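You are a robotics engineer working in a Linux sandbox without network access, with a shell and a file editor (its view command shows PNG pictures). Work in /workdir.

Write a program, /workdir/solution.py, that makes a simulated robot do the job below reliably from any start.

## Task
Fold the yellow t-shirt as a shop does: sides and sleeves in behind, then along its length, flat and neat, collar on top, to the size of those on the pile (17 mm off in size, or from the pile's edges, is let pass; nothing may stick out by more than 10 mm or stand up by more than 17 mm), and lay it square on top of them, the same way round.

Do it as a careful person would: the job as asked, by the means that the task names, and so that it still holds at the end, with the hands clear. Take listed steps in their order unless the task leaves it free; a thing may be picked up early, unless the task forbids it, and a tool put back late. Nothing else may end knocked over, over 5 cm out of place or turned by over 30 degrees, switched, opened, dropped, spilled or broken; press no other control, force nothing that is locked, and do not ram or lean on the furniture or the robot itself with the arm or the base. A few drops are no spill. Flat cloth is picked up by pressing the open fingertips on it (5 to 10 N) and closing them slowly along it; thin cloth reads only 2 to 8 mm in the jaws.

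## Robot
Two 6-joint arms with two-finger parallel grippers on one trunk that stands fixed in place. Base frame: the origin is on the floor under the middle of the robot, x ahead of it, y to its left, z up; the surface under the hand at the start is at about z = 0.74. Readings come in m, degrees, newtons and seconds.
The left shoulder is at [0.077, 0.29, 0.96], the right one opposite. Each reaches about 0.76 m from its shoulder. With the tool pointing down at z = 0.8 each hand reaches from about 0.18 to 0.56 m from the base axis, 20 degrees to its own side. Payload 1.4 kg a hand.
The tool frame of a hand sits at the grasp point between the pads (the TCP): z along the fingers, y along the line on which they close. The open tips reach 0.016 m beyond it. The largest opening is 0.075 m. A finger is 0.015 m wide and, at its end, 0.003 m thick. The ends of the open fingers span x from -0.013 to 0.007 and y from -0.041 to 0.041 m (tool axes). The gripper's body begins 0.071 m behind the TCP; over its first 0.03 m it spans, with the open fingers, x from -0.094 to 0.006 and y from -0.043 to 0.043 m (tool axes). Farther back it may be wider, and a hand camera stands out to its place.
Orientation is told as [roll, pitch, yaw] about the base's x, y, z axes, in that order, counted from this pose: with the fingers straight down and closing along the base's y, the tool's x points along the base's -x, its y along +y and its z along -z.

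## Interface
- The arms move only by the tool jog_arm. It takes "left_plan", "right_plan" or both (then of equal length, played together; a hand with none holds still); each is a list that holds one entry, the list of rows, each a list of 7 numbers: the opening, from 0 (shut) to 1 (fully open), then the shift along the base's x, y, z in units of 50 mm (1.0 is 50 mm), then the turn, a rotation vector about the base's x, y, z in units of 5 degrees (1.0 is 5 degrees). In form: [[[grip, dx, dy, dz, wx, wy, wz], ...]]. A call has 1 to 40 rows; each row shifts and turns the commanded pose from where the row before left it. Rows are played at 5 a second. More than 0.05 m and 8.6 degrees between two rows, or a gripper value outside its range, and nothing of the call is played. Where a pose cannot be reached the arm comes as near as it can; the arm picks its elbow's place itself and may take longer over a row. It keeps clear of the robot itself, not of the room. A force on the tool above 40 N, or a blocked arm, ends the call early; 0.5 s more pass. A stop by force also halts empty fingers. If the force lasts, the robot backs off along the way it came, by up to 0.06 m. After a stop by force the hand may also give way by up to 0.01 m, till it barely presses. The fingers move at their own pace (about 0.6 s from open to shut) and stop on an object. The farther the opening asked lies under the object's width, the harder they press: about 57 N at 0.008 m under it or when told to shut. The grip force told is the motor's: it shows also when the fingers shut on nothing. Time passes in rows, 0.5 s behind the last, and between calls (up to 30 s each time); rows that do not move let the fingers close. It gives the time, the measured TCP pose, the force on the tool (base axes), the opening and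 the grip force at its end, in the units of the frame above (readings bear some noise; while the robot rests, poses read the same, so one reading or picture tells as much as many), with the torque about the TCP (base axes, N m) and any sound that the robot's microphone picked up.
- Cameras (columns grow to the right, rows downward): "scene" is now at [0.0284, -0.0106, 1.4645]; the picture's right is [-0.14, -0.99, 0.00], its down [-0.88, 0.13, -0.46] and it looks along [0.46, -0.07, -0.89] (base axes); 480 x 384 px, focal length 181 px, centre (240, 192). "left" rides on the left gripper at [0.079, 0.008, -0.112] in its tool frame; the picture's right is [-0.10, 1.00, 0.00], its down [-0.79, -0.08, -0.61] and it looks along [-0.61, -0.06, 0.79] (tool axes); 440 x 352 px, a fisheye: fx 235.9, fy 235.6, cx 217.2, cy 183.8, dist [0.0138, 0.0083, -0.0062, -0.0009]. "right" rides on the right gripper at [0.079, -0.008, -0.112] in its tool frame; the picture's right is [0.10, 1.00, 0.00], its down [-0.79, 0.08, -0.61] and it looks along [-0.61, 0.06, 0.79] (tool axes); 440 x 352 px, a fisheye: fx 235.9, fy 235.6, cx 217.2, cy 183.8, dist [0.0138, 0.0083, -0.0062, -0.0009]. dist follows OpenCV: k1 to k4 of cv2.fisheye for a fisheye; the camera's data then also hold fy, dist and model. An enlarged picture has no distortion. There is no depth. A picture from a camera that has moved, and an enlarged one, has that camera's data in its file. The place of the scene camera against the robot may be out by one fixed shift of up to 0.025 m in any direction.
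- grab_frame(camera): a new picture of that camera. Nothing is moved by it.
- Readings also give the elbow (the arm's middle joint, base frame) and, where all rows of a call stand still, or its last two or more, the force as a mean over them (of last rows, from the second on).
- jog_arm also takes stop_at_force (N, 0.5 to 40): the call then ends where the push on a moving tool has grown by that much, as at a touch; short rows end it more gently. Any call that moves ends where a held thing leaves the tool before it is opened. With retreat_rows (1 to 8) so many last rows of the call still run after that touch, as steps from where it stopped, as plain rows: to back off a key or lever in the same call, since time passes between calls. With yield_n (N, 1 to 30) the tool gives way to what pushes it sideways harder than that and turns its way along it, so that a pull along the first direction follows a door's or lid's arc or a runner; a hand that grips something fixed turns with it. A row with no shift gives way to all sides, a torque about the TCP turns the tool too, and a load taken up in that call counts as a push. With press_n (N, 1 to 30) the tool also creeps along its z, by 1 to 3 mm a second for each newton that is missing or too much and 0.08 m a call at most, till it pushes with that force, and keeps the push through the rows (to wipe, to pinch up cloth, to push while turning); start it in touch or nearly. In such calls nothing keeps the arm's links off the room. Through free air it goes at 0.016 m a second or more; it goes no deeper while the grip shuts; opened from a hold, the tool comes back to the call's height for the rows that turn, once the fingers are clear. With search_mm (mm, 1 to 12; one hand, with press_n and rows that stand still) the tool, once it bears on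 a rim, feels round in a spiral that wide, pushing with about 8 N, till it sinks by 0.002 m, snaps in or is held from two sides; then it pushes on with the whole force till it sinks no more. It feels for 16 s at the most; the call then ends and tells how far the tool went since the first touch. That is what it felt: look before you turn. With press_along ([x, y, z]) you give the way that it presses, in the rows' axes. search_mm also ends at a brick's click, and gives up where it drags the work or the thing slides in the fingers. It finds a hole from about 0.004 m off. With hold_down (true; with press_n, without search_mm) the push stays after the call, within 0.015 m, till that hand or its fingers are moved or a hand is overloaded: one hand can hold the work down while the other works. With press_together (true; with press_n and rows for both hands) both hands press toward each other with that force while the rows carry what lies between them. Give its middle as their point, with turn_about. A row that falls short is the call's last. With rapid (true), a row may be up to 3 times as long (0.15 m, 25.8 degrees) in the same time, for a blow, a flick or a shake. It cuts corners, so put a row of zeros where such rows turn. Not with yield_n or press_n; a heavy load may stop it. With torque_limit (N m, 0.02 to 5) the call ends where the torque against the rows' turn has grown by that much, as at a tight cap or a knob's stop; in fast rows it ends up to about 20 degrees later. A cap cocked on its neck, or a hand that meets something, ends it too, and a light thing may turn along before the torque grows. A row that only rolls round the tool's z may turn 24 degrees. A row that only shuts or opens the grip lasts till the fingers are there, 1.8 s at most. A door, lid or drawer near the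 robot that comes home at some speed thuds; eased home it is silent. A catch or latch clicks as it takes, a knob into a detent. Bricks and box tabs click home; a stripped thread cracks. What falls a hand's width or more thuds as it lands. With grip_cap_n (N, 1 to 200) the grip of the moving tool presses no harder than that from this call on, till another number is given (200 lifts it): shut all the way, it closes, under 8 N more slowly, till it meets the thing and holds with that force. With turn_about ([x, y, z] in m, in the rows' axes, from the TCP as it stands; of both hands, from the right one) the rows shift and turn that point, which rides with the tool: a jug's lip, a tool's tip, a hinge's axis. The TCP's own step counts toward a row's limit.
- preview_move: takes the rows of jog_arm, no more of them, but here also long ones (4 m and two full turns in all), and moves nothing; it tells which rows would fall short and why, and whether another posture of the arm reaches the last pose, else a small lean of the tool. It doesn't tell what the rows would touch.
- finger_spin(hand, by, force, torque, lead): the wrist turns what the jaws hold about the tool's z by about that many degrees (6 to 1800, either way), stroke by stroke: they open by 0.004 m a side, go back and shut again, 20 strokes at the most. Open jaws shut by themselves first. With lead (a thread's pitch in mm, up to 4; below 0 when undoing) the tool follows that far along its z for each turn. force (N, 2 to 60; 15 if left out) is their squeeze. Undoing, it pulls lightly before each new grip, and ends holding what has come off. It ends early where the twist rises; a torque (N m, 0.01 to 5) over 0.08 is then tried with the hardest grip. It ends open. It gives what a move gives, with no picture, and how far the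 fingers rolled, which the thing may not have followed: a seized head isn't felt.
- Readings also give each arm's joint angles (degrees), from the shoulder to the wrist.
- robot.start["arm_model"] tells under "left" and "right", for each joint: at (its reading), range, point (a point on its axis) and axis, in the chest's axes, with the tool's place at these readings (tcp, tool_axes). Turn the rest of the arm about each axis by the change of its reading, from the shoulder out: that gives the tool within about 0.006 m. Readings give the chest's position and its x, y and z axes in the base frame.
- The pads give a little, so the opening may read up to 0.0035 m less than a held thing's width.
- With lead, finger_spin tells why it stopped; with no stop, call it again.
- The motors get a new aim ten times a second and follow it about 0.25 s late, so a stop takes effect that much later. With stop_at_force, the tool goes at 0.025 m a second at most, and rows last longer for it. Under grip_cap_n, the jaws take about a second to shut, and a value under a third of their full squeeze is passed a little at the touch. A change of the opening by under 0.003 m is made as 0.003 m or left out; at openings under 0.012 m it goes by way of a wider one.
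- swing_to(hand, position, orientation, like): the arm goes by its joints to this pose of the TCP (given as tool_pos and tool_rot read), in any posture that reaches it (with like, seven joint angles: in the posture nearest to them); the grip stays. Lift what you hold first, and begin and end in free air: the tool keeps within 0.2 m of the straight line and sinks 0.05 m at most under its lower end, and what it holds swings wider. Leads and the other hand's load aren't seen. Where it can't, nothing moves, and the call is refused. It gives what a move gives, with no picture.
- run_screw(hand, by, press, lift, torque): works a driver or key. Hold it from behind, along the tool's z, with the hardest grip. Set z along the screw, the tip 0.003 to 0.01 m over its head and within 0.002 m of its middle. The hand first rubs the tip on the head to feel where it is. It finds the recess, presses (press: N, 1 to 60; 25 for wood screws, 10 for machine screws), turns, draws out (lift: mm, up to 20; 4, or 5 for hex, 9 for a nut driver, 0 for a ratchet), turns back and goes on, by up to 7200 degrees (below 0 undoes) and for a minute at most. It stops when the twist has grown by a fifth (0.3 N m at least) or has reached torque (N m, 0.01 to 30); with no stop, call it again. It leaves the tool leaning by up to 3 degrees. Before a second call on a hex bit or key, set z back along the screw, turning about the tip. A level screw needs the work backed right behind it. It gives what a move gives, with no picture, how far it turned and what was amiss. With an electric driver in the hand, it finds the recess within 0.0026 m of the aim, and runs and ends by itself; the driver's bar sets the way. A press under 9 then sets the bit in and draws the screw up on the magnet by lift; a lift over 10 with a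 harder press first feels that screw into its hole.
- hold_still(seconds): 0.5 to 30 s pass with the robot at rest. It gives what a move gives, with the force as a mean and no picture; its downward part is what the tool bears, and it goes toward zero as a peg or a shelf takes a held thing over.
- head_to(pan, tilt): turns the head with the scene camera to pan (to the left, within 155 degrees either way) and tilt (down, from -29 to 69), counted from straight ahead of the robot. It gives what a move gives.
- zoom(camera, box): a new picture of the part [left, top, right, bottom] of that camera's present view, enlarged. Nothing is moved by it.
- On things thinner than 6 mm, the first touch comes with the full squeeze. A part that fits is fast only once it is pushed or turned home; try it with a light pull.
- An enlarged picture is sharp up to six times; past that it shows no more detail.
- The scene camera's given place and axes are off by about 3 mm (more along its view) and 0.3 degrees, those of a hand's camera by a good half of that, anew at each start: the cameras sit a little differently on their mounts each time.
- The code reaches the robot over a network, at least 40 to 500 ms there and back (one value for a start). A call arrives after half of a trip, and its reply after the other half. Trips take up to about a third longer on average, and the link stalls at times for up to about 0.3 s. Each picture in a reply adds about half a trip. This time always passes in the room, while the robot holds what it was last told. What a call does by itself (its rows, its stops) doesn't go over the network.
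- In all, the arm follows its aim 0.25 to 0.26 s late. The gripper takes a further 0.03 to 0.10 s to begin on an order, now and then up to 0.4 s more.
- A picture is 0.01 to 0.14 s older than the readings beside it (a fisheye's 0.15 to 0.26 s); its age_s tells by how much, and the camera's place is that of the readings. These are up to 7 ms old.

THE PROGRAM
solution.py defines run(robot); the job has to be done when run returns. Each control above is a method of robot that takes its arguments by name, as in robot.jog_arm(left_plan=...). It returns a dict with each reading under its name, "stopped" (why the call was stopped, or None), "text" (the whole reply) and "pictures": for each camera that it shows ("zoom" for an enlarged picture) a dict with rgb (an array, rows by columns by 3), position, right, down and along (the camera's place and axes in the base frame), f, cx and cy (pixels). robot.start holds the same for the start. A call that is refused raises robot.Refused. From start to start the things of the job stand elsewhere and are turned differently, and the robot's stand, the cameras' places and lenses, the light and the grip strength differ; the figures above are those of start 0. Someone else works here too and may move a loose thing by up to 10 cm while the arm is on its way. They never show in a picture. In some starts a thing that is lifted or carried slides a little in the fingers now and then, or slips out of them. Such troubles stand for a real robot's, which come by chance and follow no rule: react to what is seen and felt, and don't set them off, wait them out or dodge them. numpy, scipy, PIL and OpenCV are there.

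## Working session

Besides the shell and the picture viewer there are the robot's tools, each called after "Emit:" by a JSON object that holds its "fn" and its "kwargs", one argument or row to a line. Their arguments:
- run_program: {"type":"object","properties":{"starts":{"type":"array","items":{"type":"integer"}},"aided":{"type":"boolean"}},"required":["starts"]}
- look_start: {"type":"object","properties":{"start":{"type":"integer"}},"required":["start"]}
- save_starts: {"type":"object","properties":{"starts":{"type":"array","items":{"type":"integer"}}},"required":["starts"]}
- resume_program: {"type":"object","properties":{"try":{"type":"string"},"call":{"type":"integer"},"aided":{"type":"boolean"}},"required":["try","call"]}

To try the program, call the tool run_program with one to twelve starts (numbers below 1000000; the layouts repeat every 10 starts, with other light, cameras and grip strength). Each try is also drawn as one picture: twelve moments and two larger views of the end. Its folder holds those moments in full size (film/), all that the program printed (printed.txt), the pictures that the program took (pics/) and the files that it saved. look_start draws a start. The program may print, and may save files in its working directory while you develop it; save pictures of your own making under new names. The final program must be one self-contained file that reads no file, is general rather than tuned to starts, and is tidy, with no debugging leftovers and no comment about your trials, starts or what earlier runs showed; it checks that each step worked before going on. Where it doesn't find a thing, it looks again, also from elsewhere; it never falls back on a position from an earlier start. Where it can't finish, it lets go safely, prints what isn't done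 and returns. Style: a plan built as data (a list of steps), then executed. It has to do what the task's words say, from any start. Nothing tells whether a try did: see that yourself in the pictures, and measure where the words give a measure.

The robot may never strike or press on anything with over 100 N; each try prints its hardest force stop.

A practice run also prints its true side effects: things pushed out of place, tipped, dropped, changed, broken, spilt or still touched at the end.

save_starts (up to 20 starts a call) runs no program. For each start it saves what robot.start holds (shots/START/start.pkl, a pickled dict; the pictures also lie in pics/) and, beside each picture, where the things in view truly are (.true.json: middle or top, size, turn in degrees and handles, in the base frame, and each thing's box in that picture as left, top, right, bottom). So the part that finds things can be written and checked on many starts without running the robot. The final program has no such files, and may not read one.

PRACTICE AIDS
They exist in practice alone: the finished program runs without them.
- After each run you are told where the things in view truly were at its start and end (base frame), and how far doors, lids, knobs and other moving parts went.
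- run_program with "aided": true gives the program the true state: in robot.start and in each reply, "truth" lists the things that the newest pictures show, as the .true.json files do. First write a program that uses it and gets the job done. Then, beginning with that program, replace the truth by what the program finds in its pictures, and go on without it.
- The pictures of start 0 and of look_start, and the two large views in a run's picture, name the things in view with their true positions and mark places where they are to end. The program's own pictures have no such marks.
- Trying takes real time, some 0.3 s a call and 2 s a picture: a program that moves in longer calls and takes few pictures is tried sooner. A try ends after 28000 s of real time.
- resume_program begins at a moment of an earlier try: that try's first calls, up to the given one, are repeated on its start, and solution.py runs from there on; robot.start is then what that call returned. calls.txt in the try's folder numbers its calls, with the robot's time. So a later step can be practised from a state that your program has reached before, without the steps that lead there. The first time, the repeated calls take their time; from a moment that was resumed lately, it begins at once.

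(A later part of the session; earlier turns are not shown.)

```bash
cd /workdir && cat dev/parts/f_job.py
```

```text
# ---------------------------------------------------------------------------------------------
# The job

PILE_TOP = TABLE + 0.045
BOARD_HALF = 0.11
BOARD_LEEWAY = np.array([0.025, 0.025, 12])     # how near to a goal (x, y, heading) the board has to come
TIGHTEST_BEND = 3.7                             # radians a metre, for the board pushed by one hand
K = dict(hem_u=0.022, gap=dict(left=0.05, right=0.045), hem_inset=0.036, sleeve=(0.352, 0.176), side_allow=(-0.0036, 0.016),
         side_z=0.018, side_arc=0.8, side_extra=0.014, taper=0.02,
         phi=40, end_u=0.402, end_side=0.03, end_roll=8, end_z=0.022, end_pitch=34, end_dip=7, end_gap=0.052, end_arc=0.75, hem_at=0.4215, end_pull=0.008,
         end_pinch=0.007, end_skew=-1.5,
         lay_inset=0.03, lay_side=0.028, lay_pitch=32, lay_bite=0.02, lay_z=0.038, lay_high=0.036, lay_mid=0.02, lay_roll=32,
         lay_dip=6, lay_pull=0.004, lay_gap=0.05, lay_gain=1.0,
         out=[(0, 0, 1), (0, 0, 1), (0, 0, 1), (0.012, 0, 0.9), (0.024, 0.003, 0.7), (0.034, 0.015, 0.5), (0.038, 0.06, 0.3)])


def pushed(board, way, bend):
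    """Where a board (x, y, heading) comes to when it is pushed some way to its left, along an arc."""
    twist = np.degrees(way * bend)
    return board + np.r_[way * np.sinc(twist / 360) * unit(board[2] + twist / 2 + 90), twist]


def first_push(board, goal, trespass):
    """The way and the bend of the first of the fewest pushes that bring a board to a goal, with no stop that trespasses."""
    def misses(pushes):
        stops = [board]
        for way, bend in pushes.reshape(-1, 2):
            stops.append(pushed(stops[-1], way, bend))
        effort = pushes * np.resize([1.5, 0.04], len(pushes))
        return np.r_[effort, (stops[-1] - goal) / BOARD_LEEWAY, [trespass(stop) / 0.01 for stop in stops[1:-1]]]

    for count in 1, 2, 3:
        limits = np.tile([0.6, TIGHTEST_BEND], count)
        guesses = product([(0.1, 0), (-0.1, 0)], repeat=count)
        best = min((least_squares(misses, np.ravel(guess), bounds=(-limits, limits), x_scale=limits) for guess in guesses),
                   key=lambda fit: fit.cost)
        if np.abs(best.fun[2 * count:]).max() < 0.6:
            break
    way, bend = best.x[:2]
    return way / 2 if abs(way) > 0.26 else way, bend


class Grip(NamedTuple):
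    """A pinch: the inner finger stays near its spot while the outer one closes in from a heading."""
    spot: np.ndarray
    outwards: float
    yaw: float
    pitch: float = 0.0
    dip: float = 0.0        # how far the jaws tilt, so that the outer finger stands lower
    gap: float = 0.045
    push: float = 6.0

    @property
    def roll_sign(self):
        """The sign of a roll that leans the wrist away from the outer finger."""
        return np.sign(wrapped(self.outwards - self.yaw))

    def pose(self, gap, z):
        out, up = max(gap / 2, 0.002) * unit(self.dip)
        return Pose(*self.spot + out * unit(self.outwards), z + up, self.yaw, self.pitch, -self.roll_sign * self.dip, gap, self.push)

    def firmer(self):
        return self._replace(spot=self.spot - 0.004 * unit(self.outwards), gap=self.gap + 0.008, push=self.push + 1)


class Job:
    """What is known of the shirt and the pile, and what can be done with them."""

    def __init__(self, robot):
        self.body = Body(robot)
        self.shirt = self.pile = None
        self.hoped = None       # the shirt as it will be if the fold that is under way comes off
        self.home = None        # where the pile stood before it was first pushed
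        self.laid = False

    # Looking

    def look_at_shirt(self):
        shirts = [shirt for shirt in (self.hoped, self.shirt) if shirt]
        if self.laid:
            _, outline = self.body.survey(deep_yellow, PILE_TOP + 0.022)
        else:
            _, outline = self.body.survey(yellow, TABLE + (0.003, 0.006, 0.009, 0.018)[len(shirts[0].creases)])
        likelier = min(shirts, key=lambda shirt: abs(len(shirt.samples()) * 1e-4 - outline.area))
        self.shirt, _ = likelier.placed(outline, 30 if "end" in likelier.creases else 60).fitted(outline)
        self.hoped = None
        return self.shirt

    def follow_shirt(self, heading):
        """See by its free half how the shirt has shifted under the hands."""
        _, outline = self.body.close_up(yellow, self.shirt.outline.level, self.shirt.samples())
        self.shirt = self.shirt.followed(outline, heading)
        return self.shirt

    def look_at_pile(self):
        _, outline = self.body.survey(*((deep_yellow, PILE_TOP + 0.022) if self.laid else (green, PILE_TOP)))
        guess = Shirt(np.zeros(2), self.pile.axis if self.pile else 0.0, {"left": (0.09, 0.09), "right": (0.09, 0.09), "end": (MIDDLE, MIDDLE)})
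        self.pile, _ = guess.placed(outline, 30 if self.laid else 80).fitted(outline)
        return self.pile

    def find_things(self):
        """Find the flat shirt, whose pattern also gives the camera's true height, and the pile."""
        picture, outline = self.body.survey(yellow, TABLE + 0.003)
        self.shirt, rise = Shirt(np.zeros(2), 0.0).placed(outline, 180).fitted(outline, picture["position"])
        self.body.camera_rise += rise
        self.look_at_shirt()
        self.look_at_pile()

    # Handling cloth

    def rub(self, paths):
        """Lead shut hands along paths with their tips pressed lightly on the shirt."""
        self.body.hover({hand: path[0] for hand, path in paths.items()}, self.shirt.outline, 0.025 + 3 * (self.shirt.outline.level - TABLE))
        waypoints = {}
        for hand, path in paths.items():
            first, last = path[0].but(push=0), path[-1].but(push=0)
            waypoints[hand] = [first.moved(up=0.016), first.moved(up=0.007), first, *path, path[-1], last, last.moved(up=0.02), last.moved(up=0.06)]
        self.body.move(waypoints)

    def pinch(self, grips, z=TABLE + 0.002):
        """Pinch up the cloth; a hand that misses tries again. Returns the poses in which the hands hold it."""
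        body = self.body
        body.hover({hand: grip.pose(grip.gap, z) for hand, grip in grips.items()}, self.shirt.outline,
                   0.03 + 0.002 * max(grip.pitch for grip in grips.values()))
        empty = grips
        for _ in range(3):
            waypoints = {}
            for hand, grip in empty.items():
                opened, shut = grip.pose(grip.gap, z), grip.pose(0, z)
                touching = opened.but(push=0)
                waypoints[hand] = [*(touching.moved(up=up) for up in (0.03, 0.018, 0.011, 0.006, 0.002)), *between(touching, opened, 3),
                                   *between(opened, shut, 6), shut, shut]
            body.move(waypoints)
            empty = {hand: grip.firmer() for hand, grip in empty.items() if not body.holds(hand)}
            if not empty:
                return {hand: Pose(*body.tip(hand)[:2], z + 0.002, *body.pose(hand)[3:6]) for hand in grips}
            body.move({hand: [body.pose(hand).but(push=0).moved(up=0.025), grip.pose(grip.gap, z + 0.025).but(push=0)]
                       for hand, grip in empty.items()})
        raise Trouble(f"the {' and '.join(empty)} hand caught no cloth")

    def carry(self, paths):
        """Carry pinched cloth along paths. If that goes wrong, take back what is still held."""
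        body = self.body
        try:
            body.move(paths)
            if not all(map(body.holds, paths)):
                raise Trouble("the cloth slipped from a hand")
        except Trouble:
            reached = np.argmin(sum(np.linalg.norm(np.array(path)[:, :3] - body.tip(hand), axis=1) for hand, path in paths.items()))
            if any(map(body.holds, paths)):
                body.move({hand: [pose.moved(up=0 if body.holds(hand) else 0.03) for pose in path[reached::-1]] for hand, path in paths.items()})
            raise

    def let_go(self, away):
        """Open the jaws a little and draw the fingers out along the cloth."""
        waypoints = {}
        for hand, heading in away.items():
            pose = self.body.pose(hand).but(gap=0.018)
            waypoints[hand] = [pose.moved(out * unit(heading), up).but(roll=roll * pose.roll) for out, up, roll in K["out"]]
        self.body.move(waypoints)

    def clear_hands(self):
        """Open the jaws where they are and take the hands out of the way."""
        poses = {hand: self.body.pose(hand).moved((0.004, 0), 0.002) for hand in HANDS}
        with suppress(Trouble):
            self.body.move({hand: [pose.but(gap=max(pose.gap, 0.018), push=0)] * 3 for hand, pose in poses.items()})
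        self.body.park()

    def recover(self):
        """After a trouble, clear the hands and see how things lie now."""
        self.clear_hands()
        if self.shirt and self.pile:
            before = np.array([self.shirt.middle, self.pile.middle])
            after = np.array([self.look_at_shirt().middle, (self.pile if self.laid else self.look_at_pile()).middle])
            self.body.wary = np.abs(after - before).max() > 0.008

    # Steps

    def berth(self, goal):
        """The middle and the heading of the shirt at a goal (x, y, heading), or with no goal in line behind the pile."""
        return (self.body.place(*goal[:2]), goal[2]) if goal else (self.pile.middle + 0.297 * unit(self.pile.axis), self.pile.axis)

    def slide(self, holds, goal=None, via=None, stretch=0.0):
        """Slide and turn the shirt under shut hands. A hold is (u, v, first yaw, last yaw, pitch)."""
        body, start = self.body, self.shirt
        goal, heading = self.berth(goal)
        twist = heading - start.axis
        lag, share = 7 * np.clip(twist / 30, -1, 1), min(1, abs(twist) / 60)
        stops = [[*start.middle, 0], [*goal, twist + lag], [*goal, twist]]
        if via and share == 1:
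            stops.insert(1, [*body.place(*via), 0.45 * twist])
        states = [np.array(stops[0])]
        for a, b in zip(np.array(stops), np.array(stops[1:])):
            count = 1 + int(max(np.linalg.norm((b - a)[:2]) / 0.025, abs(b - a)[2] / 6.5))
            states += list(np.linspace(a, b, count + 1)[1:])
        level = TABLE + (0.012 if "end" in start.creases else 0.003)
        paths = {}
        for hand, (u, v, first, last, pitch) in holds.items():
            arm = start.at(u, v + start.across(u)) - start.middle
            paths[hand] = [Pose(*(state[:2] + turn("z", np.radians(state[2]))[:2, :2] @ arm * (1 + stretch * min(k, 2) / 2)),
                                level, last + share * (first - last) * (1 - k / (len(states) - 1)), pitch, push=3.0)
                           for k, state in enumerate(states)]
        self.rub(paths)
        self.shirt = replace(start, heading=start.heading + twist, centre=start.centre + goal - start.middle)
        self.look_at_shirt()

    def smooth(self):
        """Stroke out a ruck, along the side that has become the shorter."""
        shirt = self.shirt
        u, v = shirt.local(shirt.outline.points).T
        sign = min(1, -1, key=lambda sign: np.ptp(u[np.abs(sign * v - 0.12) < 0.02]))
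        paths = {}
        for hand, u in ("left", 0.345), ("right", 0.085):
            pose = Pose(*shirt.at(u, 0.11 * sign), TABLE + 0.003, -60 * HANDS[hand], push=3.0)
            paths[hand] = [pose, *between(pose, pose.moved(0.025 * HANDS[hand] * unit(shirt.heading)), 6)]
        self.rub(paths)
        self.look_at_shirt()

    def crease(self):
        """Where a side's crease belongs, at the hem and at the shoulder. The hem is folded narrower, as it spreads later."""
        return (self.pile.width + K["side_extra"] - np.array([K["taper"], 0])) / 2

    def fold_side(self, side):
        """Fold a side with its sleeve over onto the back; the right hand takes the hem, the left the sleeve."""
        shirt, sign = self.shirt, HANDS[side]
        if side in shirt.creases:
            raise Trouble(f"the {side} side cannot be folded again")
        outwards = shirt.heading + 90 * sign
        spots = {"right": (K["hem_u"], BODY_HALF - K["hem_inset"]), "left": K["sleeve"]}
        places = {hand: shirt.at(u, sign * v) for hand, (u, v) in spots.items()}
        places["right"] = shirt.outline.inset(places["right"], shirt.heading + 180, K["hem_u"])
        places["right"] = shirt.outline.inset(places["right"], outwards, K["hem_inset"])
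        grips = {hand: Grip(place, outwards, shirt.heading - 90 - 90 * HANDS[hand], gap=K["gap"][hand])
                 for hand, place in places.items()}
        held = self.pinch(grips)
        shirt, crease = self.follow_shirt(outwards + 180), self.crease()
        for other in shirt.creases.values():
            crease += np.clip(crease - other, -0.008, 0.008)
        self.hoped = replace(shirt, creases={**shirt.creases, side: crease})
        inwards = shirt.heading - sign * (90 - heading_of([SHOULDER, crease[1] - crease[0]]))
        paths = {}
        for i, hand in enumerate(spots):
            u, v = shirt.local(held[hand].xy)
            travel = 2 * (sign * v - self.hoped.half_width(side, u)) - K["side_allow"][i]
            end = held[hand].moved(travel * unit(inwards)).but(z=TABLE + K["side_z"] + 0.004 * (i + (i + 1) * len(shirt.creases)))
            paths[hand] = arc(held[hand], end, K["side_arc"] * travel / 2, 12)
        self.carry(paths)
        self.let_go({hand: inwards for hand in grips})
        self.look_at_shirt()

    def fold_length(self):
        """Fold the shoulders, which lie towards the robot, over to the hem; the collar comes to lie on top."""
        shirt = self.shirt
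        if "end" in shirt.creases:
            raise Trouble("the shirt cannot be folded along its length again")
        grips = {}
        for hand, side in ("left", "right"), ("right", "left"):
            sign = HANDS[hand]
            spot = shirt.at(K["end_u"], HANDS[side] * (shirt.half_width(side, K["end_u"]) - K["end_side"]))
            heading = shirt.axis - sign * K["phi"]
            grips[hand] = Grip(shirt.outline.inset(spot, shirt.axis - 90 * sign, K["end_side"]), heading,
                               wrapped(heading + 90 * sign), K["end_pitch"], K["end_dip"], K["end_gap"])
        held = self.pinch(grips, TABLE + K["end_pinch"])
        shirt = self.follow_shirt(shirt.axis - 180)
        axis, crease = shirt.axis - 180 + K["end_skew"], (shirt.hem + K["hem_at"]) / 2
        self.hoped = replace(shirt, heading=shirt.heading - 180,
                             creases={"left": shirt.creases["right"], "right": shirt.creases["left"], "end": (crease, crease)})
        paths = {}
        for hand, pose in held.items():
            sign = HANDS[hand]
            travel = 2 * (shirt.at(crease, shirt.across(crease)) - pose.xy) @ unit(axis)
            end = Pose(*pose.xy + travel * unit(axis) + K["end_pull"] * sign * unit(axis + 90), TABLE + K["end_z"],
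                       axis - sign * (90 - K["phi"]), K["end_pitch"], -sign * K["end_roll"])
            paths[hand] = [pose.moved(up=0.008), *arc(pose.moved(up=0.015), end, K["end_arc"] * travel / 2, 18)]
        self.carry(paths)
        self.let_go({hand: axis + sign * K["phi"] for hand, sign in HANDS.items()})
        self.look_at_shirt()

    def station(self, goal):
        """The pile's (x, y, heading) at a goal, or with no goal where it first stood."""
        return np.r_[self.body.place(*goal[:2]), goal[2]] if goal else self.home

    def trespass(self, board):
        """How far the pile's board would stand nearer the table's end than at first, or too near the shirt."""
        return max(0, self.home[1] - board[1], 0 if self.laid else 0.31 - np.linalg.norm(board[:2] - self.shirt.middle))

    def push_pile(self, goal=None):
        """Push the pile's board by a long edge with the open right hand, along an arc towards a goal."""
        pile = self.look_at_pile()
        board = np.r_[pile.middle, pile.axis]
        if self.home is None:
            self.home = board
        way, bend = first_push(board, self.station(goal), self.trespass)
        side = np.sign(way)
        lever = np.clip(0.0121 * bend + 0.00048 * bend ** 3, -0.065, 0.065)

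        def fingers(part, clear=0.0):
            *middle, now = pushed(board, part * way, bend)
            xy = middle + lever * unit(now) - side * (BOARD_HALF + 0.007 + clear) * unit(now + 90)
            return self.body.arms["right"].level(Pose(*xy, TABLE + 0.004, now - 90 * side, -10, gap=0.06), 2 if self.laid else 20)

        before = fingers(0, 0.025)
        self.body.hover({"right": before}, None if self.laid else pile.outline, 0.1, learn=False)
        path = [fingers(part) for part in np.linspace(0, 1, 3 + int(abs(way) / 0.012))]
        self.body.move({"right": [*(before.moved(up=up) for up in (0.03, 0.015, 0.007, 0.003, 0)), fingers(0, 0.016), fingers(0, 0.008),
                                  *path, path[-1], fingers(1, 0.02), fingers(1, 0.025).moved(up=0.1)]})
        self.pile = replace(pile, heading=pile.heading + np.degrees(way * bend))
        self.look_at_pile()

    def drift(self):
        """How far the trailing end of the packet that the hands are pulling lies left of the pile's middle line."""
        pile = self.pile
        reach = np.vstack([pile.samples(), pile.samples() + 0.08 * unit(pile.axis)])
        _, outline = self.body.close_up(deep_yellow, PILE_TOP + 0.015, reach)
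        along, across = np.array([unit(pile.axis), unit(pile.axis + 90)]) @ (outline.points - pile.middle).T
        if outline.area < 0.015:
            return 0.0
        return np.percentile(across[np.abs(along.max() - along - 0.068) < 0.033], [5, 95]).mean()

    def lay_on_pile(self):
        """Pull the packet by its fold up over the pile's far edge, and steer it along until it lies square on top."""
        if self.laid:
            raise Trouble("the shirt cannot be laid again")
        pile, shirt = self.look_at_pile(), self.look_at_shirt()
        outwards = shirt.axis + 180
        grips = {}
        for hand, sign in HANDS.items():
            u = shirt.end(sign * 0.07) + K["lay_inset"]
            spot = shirt.at(u, sign * (shirt.half_width(hand, u) - K["lay_side"]))
            spot = shirt.outline.inset(shirt.outline.inset(spot, outwards, K["lay_inset"]), shirt.axis + 90 * sign, K["lay_side"])
            grips[hand] = Grip(spot, outwards, shirt.axis - 90 * sign, K["lay_pitch"], K["lay_dip"], K["lay_gap"])
        held = self.pinch(grips, TABLE + 0.004)

        def holding(hand, short, up, steer=0.0):
            """A hand's pose while the packet is still short of its place."""
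            sign = HANDS[hand]
            across = (held[hand].xy - shirt.middle) @ unit(shirt.axis + 90) + K["lay_pull"] * sign
            xy = pile.middle + (short + K["lay_bite"] - shirt.length / 2) * unit(pile.axis) + across * unit(pile.axis + steer + 90)
            return Pose(*xy, PILE_TOP + K["lay_z"] + up, pile.axis + steer - 90 * sign, K["lay_pitch"], sign * (K["lay_roll"] - 60 * short))

        paths = {}
        for hand, pose in held.items():
            rim = holding(hand, pile.length - K["lay_bite"], K["lay_high"])
            raised = pose.towards(rim, 0.4).but(z=rim.z - 0.02)
            paths[hand] = [pose.moved(up=0.01), *between(pose.moved(up=0.02), raised, 4), *between(raised, rim, 3),
                           *between(rim, holding(hand, 0.07, K["lay_mid"] + 0.004), 12)]
        self.carry(paths)
        self.laid, steer = True, 0.0
        for short, up in (0.03, K["lay_mid"]), (0, 0):
            steer = np.clip(steer - K["lay_gain"] * heading_of([0.14, self.drift()]), -10, 10)
            self.carry({hand: between(self.body.pose(hand), holding(hand, short, up, steer), 5) for hand in HANDS})
        self.let_go({hand: pile.axis + 180 for hand in HANDS})
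        self.look_at_shirt()

    # Checks: each tells what is still wrong, if anything

    def not_found(self):
        if not (self.shirt and self.pile):
            return "the shirt and the pile are not both found"
        if max(self.shirt.misfit(), self.pile.misfit()) > 0.005:
            return "the shirt or the pile does not look as it should"

    def not_slid(self, goal=None, **_):
        middle, heading = self.berth(goal)
        if np.linalg.norm(self.shirt.middle - middle) > 0.025 or abs(self.shirt.axis - heading) > 8:
            return "the shirt does not lie where it is needed"

    def not_smooth(self):
        if self.shirt.misfit() > 0.0035:
            return "the shirt is rucked"

    def side_not_folded(self, side):
        if side not in self.shirt.creases:
            return f"the {side} side is not folded"
        if np.abs(self.shirt.creases[side] - self.crease()).max() > 0.018 or self.shirt.misfit() > 0.004:
            return f"the {side} side is folded askew"

    def length_not_folded(self):
        if "end" not in self.shirt.creases:
            return "the shirt is not folded along its length"
        if abs(self.shirt.length - self.pile.length) > 0.025 or self.shirt.misfit() > 0.005:
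            return "the shirt is folded askew along its length"

    def not_pushed(self, goal=None):
        station = self.station(goal)
        if station is not None and np.any(np.abs([*self.pile.middle, self.pile.axis] - station) > BOARD_LEEWAY):
            return "the pile does not stand where it should"

    def not_laid(self):
        if not self.laid:
            return "the shirt is not on the pile"
        if np.linalg.norm(self.shirt.middle - self.pile.middle) > 0.017:
            return "the shirt does not lie square on the pile"


# ---------------------------------------------------------------------------------------------
# The plan

class Step(NamedTuple):
    what: str
    action: Callable
    fault: Callable
    settings: dict = {}


PACKET_HOLDS = {"left": (0.31, 0.062, -75, -75, 32), "right": (0.31, -0.062, 78, 78, 32)}
PLAN = [
    Step("find the shirt and the pile", Job.find_things, Job.not_found),
    Step("turn the shirt across the table", Job.slide, Job.not_slid,
         dict(goal=(0.47, 0.07, 90), via=(0.465, 0.12), holds={"left": (0.3, 0.11, -55, 35, 0), "right": (0.09, -0.1, -30, 60, 0)})),
    Step("smooth the shirt", Job.smooth, Job.not_smooth),
    Step("fold the near side in", Job.fold_side, Job.side_not_folded, dict(side="left")),
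    Step("draw the shirt nearer", Job.slide, Job.not_slid,
         dict(goal=(0.335, 0.06, 90), holds={"left": (0.405, 0.03, -90, -90, 0), "right": (0.04, 0.05, 90, 90, 0)})),
    Step("fold the far side in", Job.fold_side, Job.side_not_folded, dict(side="right")),
    Step("turn the collar towards the robot", Job.slide, Job.not_slid,
         dict(goal=(0.455, 0.0, 180), via=(0.4, 0.05), stretch=0.015, holds={"left": (0.41, 0, -115, -80, 20), "right": (0.055, 0, 0, 70, 0)})),
    Step("fold the shoulders over to the hem", Job.fold_length, Job.length_not_folded),
    Step("make room for the pile", Job.slide, Job.not_slid, dict(goal=(0.685, 0.005, 10), stretch=0.07, holds=PACKET_HOLDS)),
    Step("push the pile in front of the shirt", Job.push_pile, Job.not_pushed, dict(goal=(0.39, -0.056, 10))),
    Step("line the shirt up with the pile", Job.slide, Job.not_slid, dict(stretch=0.07, holds=PACKET_HOLDS)),
    Step("pull the shirt onto the pile", Job.lay_on_pile, Job.not_laid),
    Step("push the pile back into its place", Job.push_pile, Job.not_pushed),
]
TRIES = 7


def carry_out(job, step):
    """Do a step until its check finds no fault. Returns the fault that remains, if any."""
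    job.body.wary = True
    for _ in range(TRIES):
        if not step.fault(job, **step.settings):
            break
        try:
            step.action(job, **step.settings)
        except Trouble as trouble:
            print(f"While trying to {step.what}: {trouble}.")
            job.recover()
    return step.fault(job, **step.settings)


def run(robot):
    job = Job(robot)
    left = list(PLAN)
    try:
        while left:
            fault = carry_out(job, left[0])
            if fault:
                print(f"Giving up: {fault}.")
                if not carry_out(job, PLAN[-1]) and job.home is not None:
                    left.remove(PLAN[-1])
                break
            left.pop(0)
    except Trouble as trouble:
        print(f"Giving up: {trouble}.")
    print("Not done: " + "; ".join(step.what for step in left) if left else "The shirt lies folded on the pile.")
```

```bash
cd /workdir && cat dev/parts/c_see.py; cat dev/devrun.py; cat dev/build.py; cat dev/dry.py
```

```text
# ---------------------------------------------------------------------------------------------
# Pictures

def yellow(r, g, b):
    """Above zero where a pixel shows the yellow shirt; it pales in bright light."""
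    return np.minimum((0.34 + 0.0015 * np.maximum(g, 75)) * g - b, np.minimum(r - 0.92 * g, g - 0.45 * r)) - 2


def deep_yellow(r, g, b):
    """Like yellow, but strict enough to leave out the wooden board under the pile."""
    return yellow(r, g, b + 0.08 * g)


def green(r, g, b):
    """Above zero where a pixel shows the top shirt of the pile."""
    return np.minimum(0.8 * g - r, 0.8 * g - b) - 2


def pixels_of(picture, points):
    """Where points appear in a picture without distortion."""
    rays = points - picture["position"]
    depth = rays @ picture["along"]
    return np.stack([picture["cx"] + picture["f"] * (rays @ picture["right"]) / depth,
                     picture["cy"] + picture["f"] * (rays @ picture["down"]) / depth], axis=-1)


def rays_of(picture, pixels):
    """Directions in which a fisheye camera sees pixels."""
    plane = (pixels + 0.5 - [picture["cx"], picture["cy"]]) / [picture["f"], picture["fy"]]
    radius = angle = np.linalg.norm(plane, axis=1) + 1e-9
    for _ in range(5):
        angle = radius / np.polyval([*picture["dist"][::-1], 1], angle ** 2)
    local = np.column_stack([plane * (np.sin(angle) / radius)[:, None], np.cos(angle)])
    return local @ np.array([picture["right"], picture["down"], picture["along"]])


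def score_of(rgb, colour):
    return colour(*cv2.split(cv2.GaussianBlur(rgb.astype(np.float32), (0, 0), 0.7)))


def largest_patches(mask, count=1):
    """The largest connected patches of a mask, with their holes filled."""
    mask = cv2.medianBlur(mask.astype(np.uint8), 5)
    contours, _ = cv2.findContours(mask, cv2.RETR_EXTERNAL, cv2.CHAIN_APPROX_NONE)
    patches = np.zeros_like(mask)
    for contour in sorted(contours, key=cv2.contourArea)[-count:]:
        cv2.drawContours(patches, [contour], 0, 1, cv2.FILLED)
    return patches


def border_of(patch):
    """The points (column, row) between the pixels of a patch and those beside it."""
    across = np.argwhere(patch[:, 1:] != patch[:, :-1])[:, ::-1] + [0.5, 0]
    down = np.argwhere(patch[1:] != patch[:-1])[:, ::-1] + [0, 0.5]
    return np.vstack([across, down])


class Outline:
    """The largest patch of a colour in a scene picture, seen from above on a level plane."""

    def __init__(self, picture, colour, low, high, level, cell):
        self.low, self.level, self.cell, self.colour = np.array(low), level, cell, colour
        x, y = np.meshgrid(np.arange(low[0], high[0], cell), np.arange(low[1], high[1], cell))
        pixels = (pixels_of(picture, np.dstack([x, y, np.full_like(x, level)])) - 0.5).astype(np.float32)
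        self.rgb = cv2.remap(picture["rgb"], pixels, None, cv2.INTER_LINEAR)
        self.patch = largest_patches(score_of(self.rgb, colour) > 0)
        self.area = self.patch.sum() * cell ** 2
        self.points = self.low + cell * border_of(self.patch)
        inside, outside = (cv2.distanceTransform(m, cv2.DIST_L2, cv2.DIST_MASK_PRECISE)
                           for m in (self.patch, 1 - self.patch))
        self.field = cell * (outside - inside + self.patch - 0.5)

    def distance(self, points):
        """How far points lie outside the patch."""
        return map_coordinates(self.field, ((points - self.low) / self.cell).T[::-1], order=1, mode="nearest")

    def inset(self, point, heading, depth):
        """A point moved along a heading so that the edge lies that deep ahead of it."""
        ways = np.arange(-0.02, depth + 0.03, 0.0005)
        beyond = np.flatnonzero(self.distance(point + ways[:, None] * unit(heading)) > 0)
        return point + (ways[beyond[0]] - depth) * unit(heading) if len(beyond) else point


# ---------------------------------------------------------------------------------------------
# The shirts

HALF_PATTERN = np.array([(0, 0.1665), (0.264, 0.167), (0.2485, 0.205), (0.338, 0.26), (0.346, 0.255), (0.409, 0.141),
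                         (0.441, 0.064), (0.452, 0.053), (0.439, 0.033), (0.4345, 0.0)])
PATTERN = np.vstack([HALF_PATTERN, HALF_PATTERN[-2::-1] * [1, -1]])
BODY_HALF, SHOULDER, COLLAR = 0.1665, 0.43, 0.452
MIDDLE = COLLAR / 2


def outside_polygon(polygon, points):
    """How far points lie outside a polygon."""
    edges = np.roll(polygon, -1, axis=0) - polygon
    rays = points[:, None] - polygon
    along = np.clip((rays * edges).sum(2) / (edges * edges).sum(1), 0, 1)
    distance = np.linalg.norm(rays - along[..., None] * edges, axis=2).min(1)
    spans = (rays[..., 1] < 0) != (rays[..., 1] < edges[:, 1])
    before = (rays[..., 1] * edges[:, 0] - rays[..., 0] * edges[:, 1]) * edges[:, 1] > 0
    return np.where((spans & before).sum(1) % 2, -distance, distance)


def best_fit(misses, guess):
    """The values near a guess that make most misses small; large misses count less and less."""
    for scale in np.geomspace(0.02, 0.002, 12):
        miss = misses(guess)
        slope = np.array([misses(guess + step) - miss for step in 1e-4 * np.eye(len(guess))]) / 1e-4
        trusted = slope / (1 + (miss / scale) ** 2)
        guess = guess - np.linalg.solve(trusted @ slope.T + 0.2 * np.eye(len(guess)), trusted @ miss)
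    return guess


@dataclass
class Shirt:
    """Where a shirt lies, and where its creases are.

    The creases "left" and "right" hold their distance from the middle line at the hem and at the
    shoulder; the crease "end" holds its u at the left and at the right. The hem lies at the u by
    which the cloth has crept together.
    """
    centre: np.ndarray
    heading: float
    creases: dict = field(default_factory=dict)
    outline: Outline = None
    hem: float = 0.0

    def at(self, u, v):
        return self.centre + (u - MIDDLE) * unit(self.heading) + v * unit(self.heading + 90)

    def local(self, points):
        return (points - self.centre) @ np.array([unit(self.heading), unit(self.heading + 90)]).T + [MIDDLE, 0]

    def half_width(self, side, u):
        hem, shoulder = self.creases.get(side, (BODY_HALF, BODY_HALF))
        return hem + (shoulder - hem) * u / SHOULDER

    def end(self, v):
        left, right = self.creases.get("end", (self.hem, self.hem))
        return (left + right) / 2 + (left - right) * v / 0.19

    def across(self, u):
        """The v of the middle between the two side creases."""
        return (self.half_width("left", u) - self.half_width("right", u)) / 2 if len(self.creases) > 1 else 0.0

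    @property
    def axis(self):
        """The heading of the line midway between the sides."""
        return self.heading + heading_of([SHOULDER, self.across(SHOULDER) - self.across(0)])

    @property
    def length(self):
        return COLLAR - self.end(0)

    @property
    def width(self):
        return sum(self.half_width(side, COLLAR - self.length / 2) for side in HANDS)

    @property
    def middle(self):
        u = COLLAR - self.length / 2
        return self.at(u, self.across(u))

    def distance(self, points):
        """How far points lie outside the shirt as it should look with these creases."""
        local = self.local(points)
        u, v = local.T
        distances = [outside_polygon(PATTERN, local), self.end(v) - u]
        distances += [sign * v - self.half_width(side, u) for side, sign in HANDS.items() if side in self.creases]
        return np.max(distances, axis=0)

    def samples(self):
        """Points of the shirt, one for each square centimetre."""
        grid = self.centre + np.mgrid[-0.36:0.36:0.01, -0.36:0.36:0.01].reshape(2, -1).T
        return grid[self.distance(grid) < 0]

    def misfit(self):
        """How far the outline that was seen lies from the one that these creases give, on average."""
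        return np.abs(self.distance(self.outline.points)).mean()

    def placed(self, outline, span):
        """This shirt, laid roughly on an outline and turned by up to span degrees."""
        u, v = self.local(self.samples()).mean(0)
        weight = outline.low + outline.cell * np.argwhere(outline.patch).mean(0)[::-1]
        points = outline.points[::max(1, len(outline.points) // 100)]
        shirts = [replace(self, heading=self.heading + twist) for twist in range(-span, span + 1, 5)]
        shirts = [replace(shirt, centre=shirt.centre + weight - shirt.at(u, v)) for shirt in shirts]
        return min(shirts, key=lambda shirt: np.abs(shirt.distance(points)).mean())

    def fitted(self, outline, camera=None):
        """This shirt, moved onto an outline. With the camera's place, also how much higher that truly is."""
        points = outline.points[::max(1, len(outline.points) // 300)]

        def shirt(x):
            return Shirt(x[:2], 100 * x[2], dict(zip(self.creases, x[5:].reshape(-1, 2))), outline, x[4] if self.creases else 0.0)

        def misses(x):
            seen = points if camera is None else points + (points - camera[:2]) * x[3] / (camera[2] - outline.level)
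            return np.r_[shirt(x).distance(seen), 0.2 * (x - guess)[4:]]

        guess = np.r_[self.centre, self.heading / 100, 0, self.hem, np.ravel(list(self.creases.values()))]
        best = best_fit(misses, guess)
        return shirt(best), best[3]

    def followed(self, outline, heading):
        """This shirt, moved as a whole onto the half of an outline that lies towards a heading."""
        points = outline.points[(outline.points - self.middle) @ unit(heading) > 0.025]
        if len(points) < 200:
            raise Trouble("too little of the shirt is to be seen")

        def shirt(x):
            return replace(self, centre=x[:2], heading=100 * x[2], outline=outline)

        return shirt(best_fit(lambda x: shirt(x).distance(points[::5]), np.r_[self.centre, self.heading / 100]))


import os,re,time,pickle,shutil,copy,traceback,numpy as np,cv2
import core
from core import *
np.set_printoptions(precision=1,suppress=True,linewidth=200)
LOG=None
def log(*a):
    global LOG
    if LOG is None: LOG=open('log.txt','w')
    print(*a,file=LOG,flush=True)
def number(): return int(re.search(r'start(\d+)',os.getcwd()).group(1))
def mm(x): return np.round(np.array(x,float)*1000,1)
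class Proxy:
    def __init__(s,r,n=0): s.r=r;s.start=r.start;s.Refused=r.Refused;s.n=n;s.tag='';s.t0=time.time();s.job=None;s.truth=None;s.k=0;s.T={}
    def __getattr__(s,name):
        def call(**k):
            import sys
            s.n+=1;r=getattr(s.r,name)(**k)
            for t in r.get('truth') or []:
                s.T[t['name'].split()[-2]]=t
                if 'yellow' in t['name']: s.truth=t
            if name=='jog_arm':
                f=sys._getframe(2).f_code.co_name
                if f in('carry','rub','move'): f=sys._getframe(3).f_code.co_name
                for h in HANDS:
                    if h+'_plan' in k and (f!='park' or r['stopped']):
                        a=s.job.body.arms[h]
                        log(f"  {s.n:3d} {f[:10]:10s} t={r['time_s']:.0f} w={time.time()-s.t0:.0f} {h[0]} p={np.round(np.array(a.pose[:3])*1000).astype(int)} o={np.round(a.pose[3:6]).astype(int)} err={mm(a.tip(r)-a.pose[:3])} F={np.array(r[h+'_ft_force'])} op={r[h+'_opening']*1000:.1f} gf={r[h+'_grasp_force']:.0f}"+(f" STOP={r['stopped']}" if r['stopped'] else ''))
                ex=[l for l in r['text'].split('\n') if l and not re.match(r'(stops so|time_s|left_|right_|chest|head|left joints|right joints)',l)]
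                if ex: log('     ',ex)
            for c,p in (r.get('pictures') or {}).items():
                if c=='zoom' and s.tag.startswith('s11') and s.truth: log(f'  {s.n:3d} TRUE',onpile(s.T))
                if c!='scene':
                    nm=f'{s.tag}_{s.n:03d}_{c}'
                    cv2.imwrite(nm+'.png',p['rgb'][...,::-1])
                    if c=='zoom': p={**p,'position':np.add(p['position'],[0,0,s.job.body.camera_rise])}
                    pickle.dump((p,r.get('truth'),{k:v for k,v in s.job.body.readings.items() if k not in('pictures','text')}),open(nm+'.pkl','wb'))
            return r
        return call
def describe(s):
    d=s.distance(s.outline.points)
    return f"m={mm(s.middle)} h={s.heading:.1f} ax={s.axis:.1f} "+' '.join(f'{k}={mm(v)}' for k,v in s.creases.items())+f" W={s.width*1000:.0f} L={s.length*1000:.0f} res={np.abs(d).mean()*1000:.1f} out={d.max()*1000:.1f} in={d.min()*1000:.1f}"
def instrument(job,px):
    for name in('look_at_shirt','look_at_pile'):
        def f(*a,old=getattr(job,name),name=name,**k):
            s=old(*a,**k);log(f'  {px.n:3d} {name[8:]}',describe(s),*(['top',px.truth['top_z']] if px.truth else []));return s
        setattr(job,name,f)
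    def drift(old=job.drift):
        d=old();log(f'  {px.n:3d} drift {d*1000:.1f}');return d
    job.drift=drift
    def follow(h,old=job.follow_shirt):
        a=job.shirt;s=old(h);log(f'  {px.n:3d} follow',mm(s.middle-a.middle),f'{s.heading-a.heading:.1f}','hands',*[mm(s.local(job.body.tip(h)[:2])) for h in HANDS]);return s
    job.follow_shirt=follow
    cal=job.body.calibration
    def sight(arm,*a,old=cal.sight,**k):
        ok=old(arm,*a,**k);u=np.r_[[1000]*3,[57.3]*3]
        log(f'  {px.n:3d} sight',arm.name[0],ok,np.round(getattr(cal,'fit',0),2),*(('innov',(cal.last[1]-cal.last[0])*u,'sd',cal.last[2]*u) if ok else ()));return ok
    cal.sight=sight
def save(job,px,i):
    b=job.body
    st=dict(job={k:v for k,v in job.__dict__.items() if k!='body' and not callable(v)},body={k:v for k,v in b.__dict__.items() if k not in('robot','calibration','readings','move') and not callable(v)},
            cal={k:v for k,v in b.calibration.__dict__.items() if not callable(v)},n=px.n)
    pickle.dump(st,open(f'state_{i}.pkl','wb'));log(f'== state {i} saved at call {px.n}')
def begin(robot,state=None):
    shutil.copy('/workdir/dev/core.py','core_used.py')
    px=Proxy(robot);job=Job(px);px.job=job
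    if state:
        st=pickle.load(open(state,'rb'))
        job.__dict__.update(st['job']);job.body.__dict__.update(st['body']);job.body.calibration.__dict__.update(st['cal']);px.n=st['n']
    instrument(job,px)
    return job,px
def steps(job,px,first,last,go_on=False):
    core.print=lambda *a:(log('PRINT',*a),print(*a))
    for i,st in list(enumerate(core.PLAN))[first:last]:
        px.tag=f's{i}';log('##',i,st.what)
        try: fault=carry_out(job,st._replace(fault=lenient(st) if go_on else st.fault))
        except Trouble as e: fault=f'(raised) {e}'
        if fault:
            log('FAULT',fault);print('FAULT',i,fault)
            try: px.zoom(camera='scene',box=[120,80,400,304])
            except Exception: pass
            return False
        save(job,px,i)
        if px.truth and i in(5,7,8,11,12): log('TRUTH',i,skew(px.truth),onpile(px.T) if i>10 else '')
    return True
def lenient(st):
    def f(job,**k):
        r=st.fault(job,**k)
        if r and ('askew' in r or 'square' in r): log('IGNORED',r);return None
        return r
    return f
def closeups(job,px,names=('let_go',)):
    for name in names:
        def f(*a,old=getattr(job,name),name=name,**k):
            t=px.tag;px.tag=t+name[0]
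            for h in HANDS: px.grab_frame(camera=h)
            px.zoom(camera='scene',box=[130,90,390,298])
            px.tag=t;return old(*a,**k)
        setattr(job,name,f)
def ticket():
    import fcntl
    with open('/workdir/dev/ticket','a+') as f:
        fcntl.flock(f,fcntl.LOCK_EX);f.seek(0);n=f.read().split().count(str(number()));f.write(f'{number()}\n')
    return n
def filmed(job,px,fn,cuts,box=[150,70,410,278],hands=HANDS):
    body=job.body;old=body.move
    def move(w,*a,**k):
        import sys
        n=len(list(w.values())[0])
        if fn not in(sys._getframe(1).f_code.co_name,sys._getframe(2).f_code.co_name) or n<=max(cuts): return old(w,*a,**k)
        for i,j in zip([0]+cuts,cuts+[n]):
            old({h:p[i:j] for h,p in w.items()},*a,**k)
            t=px.tag;px.tag=t+'f'
            for h in hands: px.grab_frame(camera=h)
            px.zoom(camera='scene',box=box);px.tag=t
    body.move=move

def skew(t):
    c=np.array(t['own_corners'])[:,:2];n=np.array(t['neck'][:2]);C=np.array(t['corners'])[:,:2]
    hem=c[:2].mean(0);d=c[1]-c[0];w=np.linalg.norm(d);d/=w
    return f"hemspread={w*1000:.0f} neck-hem lateral={(n-hem)@d*1000:.0f} along={(n-hem)@np.array([-d[1],d[0]])*1000:.0f} sides={np.round(np.linalg.norm(C-np.roll(C,1,0),axis=1)*1000)} top={t['top_z']}"

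def onpile(T):
    g=T['green'];h=g['yaw']+90;A=np.array([unit(h),unit(h+90)]);c=np.array(g['centre'][:2])
    f=lambda p:np.round((np.array(p)[...,:2]-c)@A.T*1000).astype(int).tolist()
    y=T['yellow']
    return f"green={np.round(c*1000)} h={h:.0f} blue={f(T['blue']['centre'])} yellow={f(y['centre'])} box={f(y['corners'])} hem={f(y['own_corners'][:2])} neck={f(y['neck'])} top={y['top_z']}"
import glob
src=''.join(open(f).read() for f in sorted(glob.glob('/workdir/dev/parts/*.py')))
open('/workdir/dev/core.py','w').write(src)
# dry run: fake robot, reports reach / clearance margins of every move
import sys;sys.path.insert(0,'/workdir/dev')
import build,core,pickle
from core import *
def box(x,y,z,n=4): return np.array([[a,b,c] for a in np.linspace(*x,n) for b in np.linspace(*y,n) for c in np.linspace(*z,n)])
HANDPTS=np.vstack([box((-.006,.094),(-.043,.043),(.087,.12)),box((-.1,-.065),(-.022,.022),(.108,.148),3),box((.014,.074),(-.03,.03),(.12,.2),3),box((-.007,.013),(-.01,.01),(.0,.08),2)])
def body_points(arm,q):
    tip,R,_=arm.forward(q);P=HANDPTS@R.T+tip
    a=turn('z',q[0]);b=a@turn('y',q[1]);c=b@turn('y',q[2]);d=c@turn('y',q[3])
    p2=arm.shoulder+.02*a[:,0]+UPPER_ARM*b[:,2];p3=p2+c@FOREARM;p4=p3-WRIST*d[:,2]
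    L=np.vstack([np.linspace(arm.shoulder,p2,6),np.linspace(p2,p3,7),np.linspace(p3,p4,3)])
    return P,L
def margins(arms,qs,pile=None):
    from scipy.spatial.distance import cdist
    B={h:body_points(arms[h],qs[h]) for h in qs};m={}
    for h,(P,L) in B.items():
        q=np.degrees(qs[h])
        m[h[0]+'plate']=min(np.maximum(P[:,0]-.17,P[:,2]-.85).min(),np.maximum(L[-1,0]-.21,L[-1,2]-.89))*1000
        if pile is not None:
            l=np.abs((P[:-8,:2]-pile.middle)@np.array([unit(pile.axis),unit(pile.axis+90)]).T)-[.125,.105]
            m[h[0]+'pile']=np.maximum(l.max(1),P[:-8,2]-PT[0]).min()*1000
        m[h[0]+'table']=(P[:-8,2].min()-.74)*1000
        m[h[0]+'J6']=118-abs(q[5]);m[h[0]+'J5']=90-abs(q[4]);m[h[0]+'J4']=min(178+q[3],5-q[3])
    (P,L),(Q,M)=B['left'],B['right']
    m['hands']=min(cdist(P,Q).min(),cdist(P,M).min()-.04,cdist(L,Q).min()-.04,cdist(L,M).min()-.115)*1000
    return m
PT=[.791]
class FakeOutline:
    level=.746
    def inset(s,p,*a): return p
class Fake:
    class Refused(Exception): pass
    def __init__(s,start): s.start=start;s.t=0
    def jog_arm(s,**k):
        n=len([v for kk,v in k.items() if 'plan' in kk][0][0]);s.t+=n*.2+.7
        A=s.job.body.arms;r={'stopped':None,'text':''}
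        for h,a in A.items():
            tip,R,_=a.forward(a.q);r[h+'_tool_pos']=tip+R@TIP_TO_TCP;r[h+'_tool_rot']=Rotation.from_matrix(R).as_euler('xyz',degrees=True);r[h+'_opening']=.003;r[h+'_grasp_force']=50
        return r
    def head_to(s,**k): pass
    def grab_frame(s,camera): return {'pictures':{camera:None}}
def make(start):
    st=pickle.load(open(f'/workdir/shots/{start}/start.pkl','rb'))
    import json,glob
    T={t['name']:t for t in json.load(open(glob.glob(f'/workdir/shots/{start+10*(start==4)}/pics/*scene*.true.json')[0]))['things']}
    f=Fake(st);job=Job(f);f.job=job
    y=T['yellow t-shirt'];C=np.array(y['own_corners'])[:,:2];o=(C[0]+C[1])/2;u=np.array(y['neck'][:2])-o;u/=np.linalg.norm(u)
    job.shirt=Shirt(o+u*MIDDLE,heading_of(u))
    g=T['folded green t-shirt'];h=g['yaw']+90
    job.pile=Shirt(np.array(g['centre'][:2])-unit(h)*(COLLAR-.1145-MIDDLE),h,{'left':(.0945,.0945),'right':(.0945,.0945),'end':(.223,.223)})
    job.body.calibration.sight=lambda *a:True
    job.shirt.outline=FakeOutline()
    def look(*a):
        job.body.park();job.shirt=job.hoped or job.shirt;job.hoped=None;return job.shirt
    job.look_at_shirt=look
    job.body.close_up=lambda *a:(None,job.shirt.outline);Shirt.followed=lambda s,*a:s
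    job.body.tip=lambda h:np.array(job.body.pose(h)[:3])
    def lookp():
        p=job.body.pose('right');l=sys._getframe(1).f_locals
        if 'fingers' in l:
            m=pushed(l['board'],l['way'],l['bend'])[:2];job.pushes.append((l['board'].copy(),l['way'],l['bend']));job.pile=replace(job.pile,centre=job.pile.centre+m-job.pile.middle)
            if job.verbose: print('   pile',m.round(3),round(job.pile.axis),'lever',round(l['lever'],3))
        job.body.park();return job.pile
    job.look_at_pile=lookp;job.pushes=[];job.drift=lambda:0.0
    job.pile.outline=FakeOutline()
    def after(st):
        if st.action is Job.fold_length:
            job.shirt.centre=job.at-[.402-MIDDLE,0];print('   fold end',job.at.round(3)) if job.verbose else 0
        if st.action is Job.push_pile:
            pass
        if st.action is Job.lay_on_pile: PT[0]=.826
        if st.action is Job.smooth: PT[0]=.791
    def let_go(a,old=job.let_go):
        job.at=np.mean([job.body.pose(h).xy for h in HANDS],0);old(a)
    job.let_go=let_go
    job.fake_after=after
    rec={h:[] for h in HANDS}
    for h,a in job.body.arms.items():
        def row(p,a=a,h=h,old=a.row):
            r=old(p);rec[h].append((a.q.copy(),np.degrees(Rotation.from_matrix(a.forward(a.q)[1]@p.attitude.T).magnitude())));return r
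        a.row=row
    old=job.body.move;job.worst={}
    def move(w,*a,**k):
        for h in rec: rec[h].clear()
        old(w,*a,**k);A=job.body.arms;M={}
        for i in range(max(map(len,rec.values()))):
            m=margins(A,{h:rec[h][i][0] if rec[h] else A[h].q for h in rec},None if sys._getframe(1).f_code.co_name=='push_pile' and i>7 else job.pile)
            for h in rec: m[h[0]+'lean']=-rec[h][i][1] if rec[h] else 0
            for kk,v in m.items():
                if v<M.get(kk,(1e9,))[0]: M[kk]=(v,i)
        for kk,v in M.items(): job.worst[kk]=min(job.worst.get(kk,1e9),v[0])
        if job.verbose: print(f'     {sys._getframe(1).f_code.co_name:12s} n={i+1:3d}',' '.join(f'{kk}={v[0]:.0f}@{v[1]}' for kk,v in M.items() if v[0]<(-.5 if 'lean' in kk else 12 if 'J' in kk else 35)))
    job.body.move=move
    return job,f
if __name__=='__main__':
    for a in sys.argv[2:]: exec(a)
    starts=eval(sys.argv[1]);W={}
    for start in starts:
        job,f=make(start);job.verbose=len(starts)==1
        job.body.park()
        for i,st in enumerate(PLAN[1:]):
            if job.verbose: print(st.what,f'{f.t:.0f}')
            job.worst={}
            if st.action is Job.smooth: job.shirt.outline.points=np.array([job.shirt.at(u,v) for u,v in[(0,.12),(.4,.12),(0,-.12),(.38,-.12)]])
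            st.action(job,**st.settings)
            if st.action is Job.push_pile:
                for _ in range(5):
                    if st.fault(job,**st.settings): st.action(job,**st.settings)
                gap=min(job.shirt.distance(np.array([pushed(b,w*t,k)[:2]+a*unit(pushed(b,w*t,k)[2])+c*unit(pushed(b,w*t,k)[2]+90) for t in np.linspace(0,1,20) for a in(-.125,.135) for c in (-.105,0,.115)])).min() for b,w,k in job.pushes)
                print(start,'pushes',[(round(w,2),round(k,1)) for _,w,k in job.pushes],'end',(np.r_[job.pile.middle*1e3,job.pile.axis]-job.station(st.settings.get('goal'))*[1e3,1e3,1]).round(),'gap',round(gap*1e3),st.fault(job,**st.settings));job.pushes=[]
            if hasattr(job,'fake_after'): job.fake_after(st)
            for k,v in job.worst.items():
                if v<W.setdefault(st.what,{}).get(k,(1e9,))[0]: W[st.what][k]=(v,start)
    for w,M in W.items(): print(w,':',' '.join(f'{kk}={v[0]:.0f}#{v[1]}' for kk,v in M.items() if v[0]<(-.5 if 'lean' in kk else 12 if 'J' in kk else 35)))
    print('time',f.t)
```

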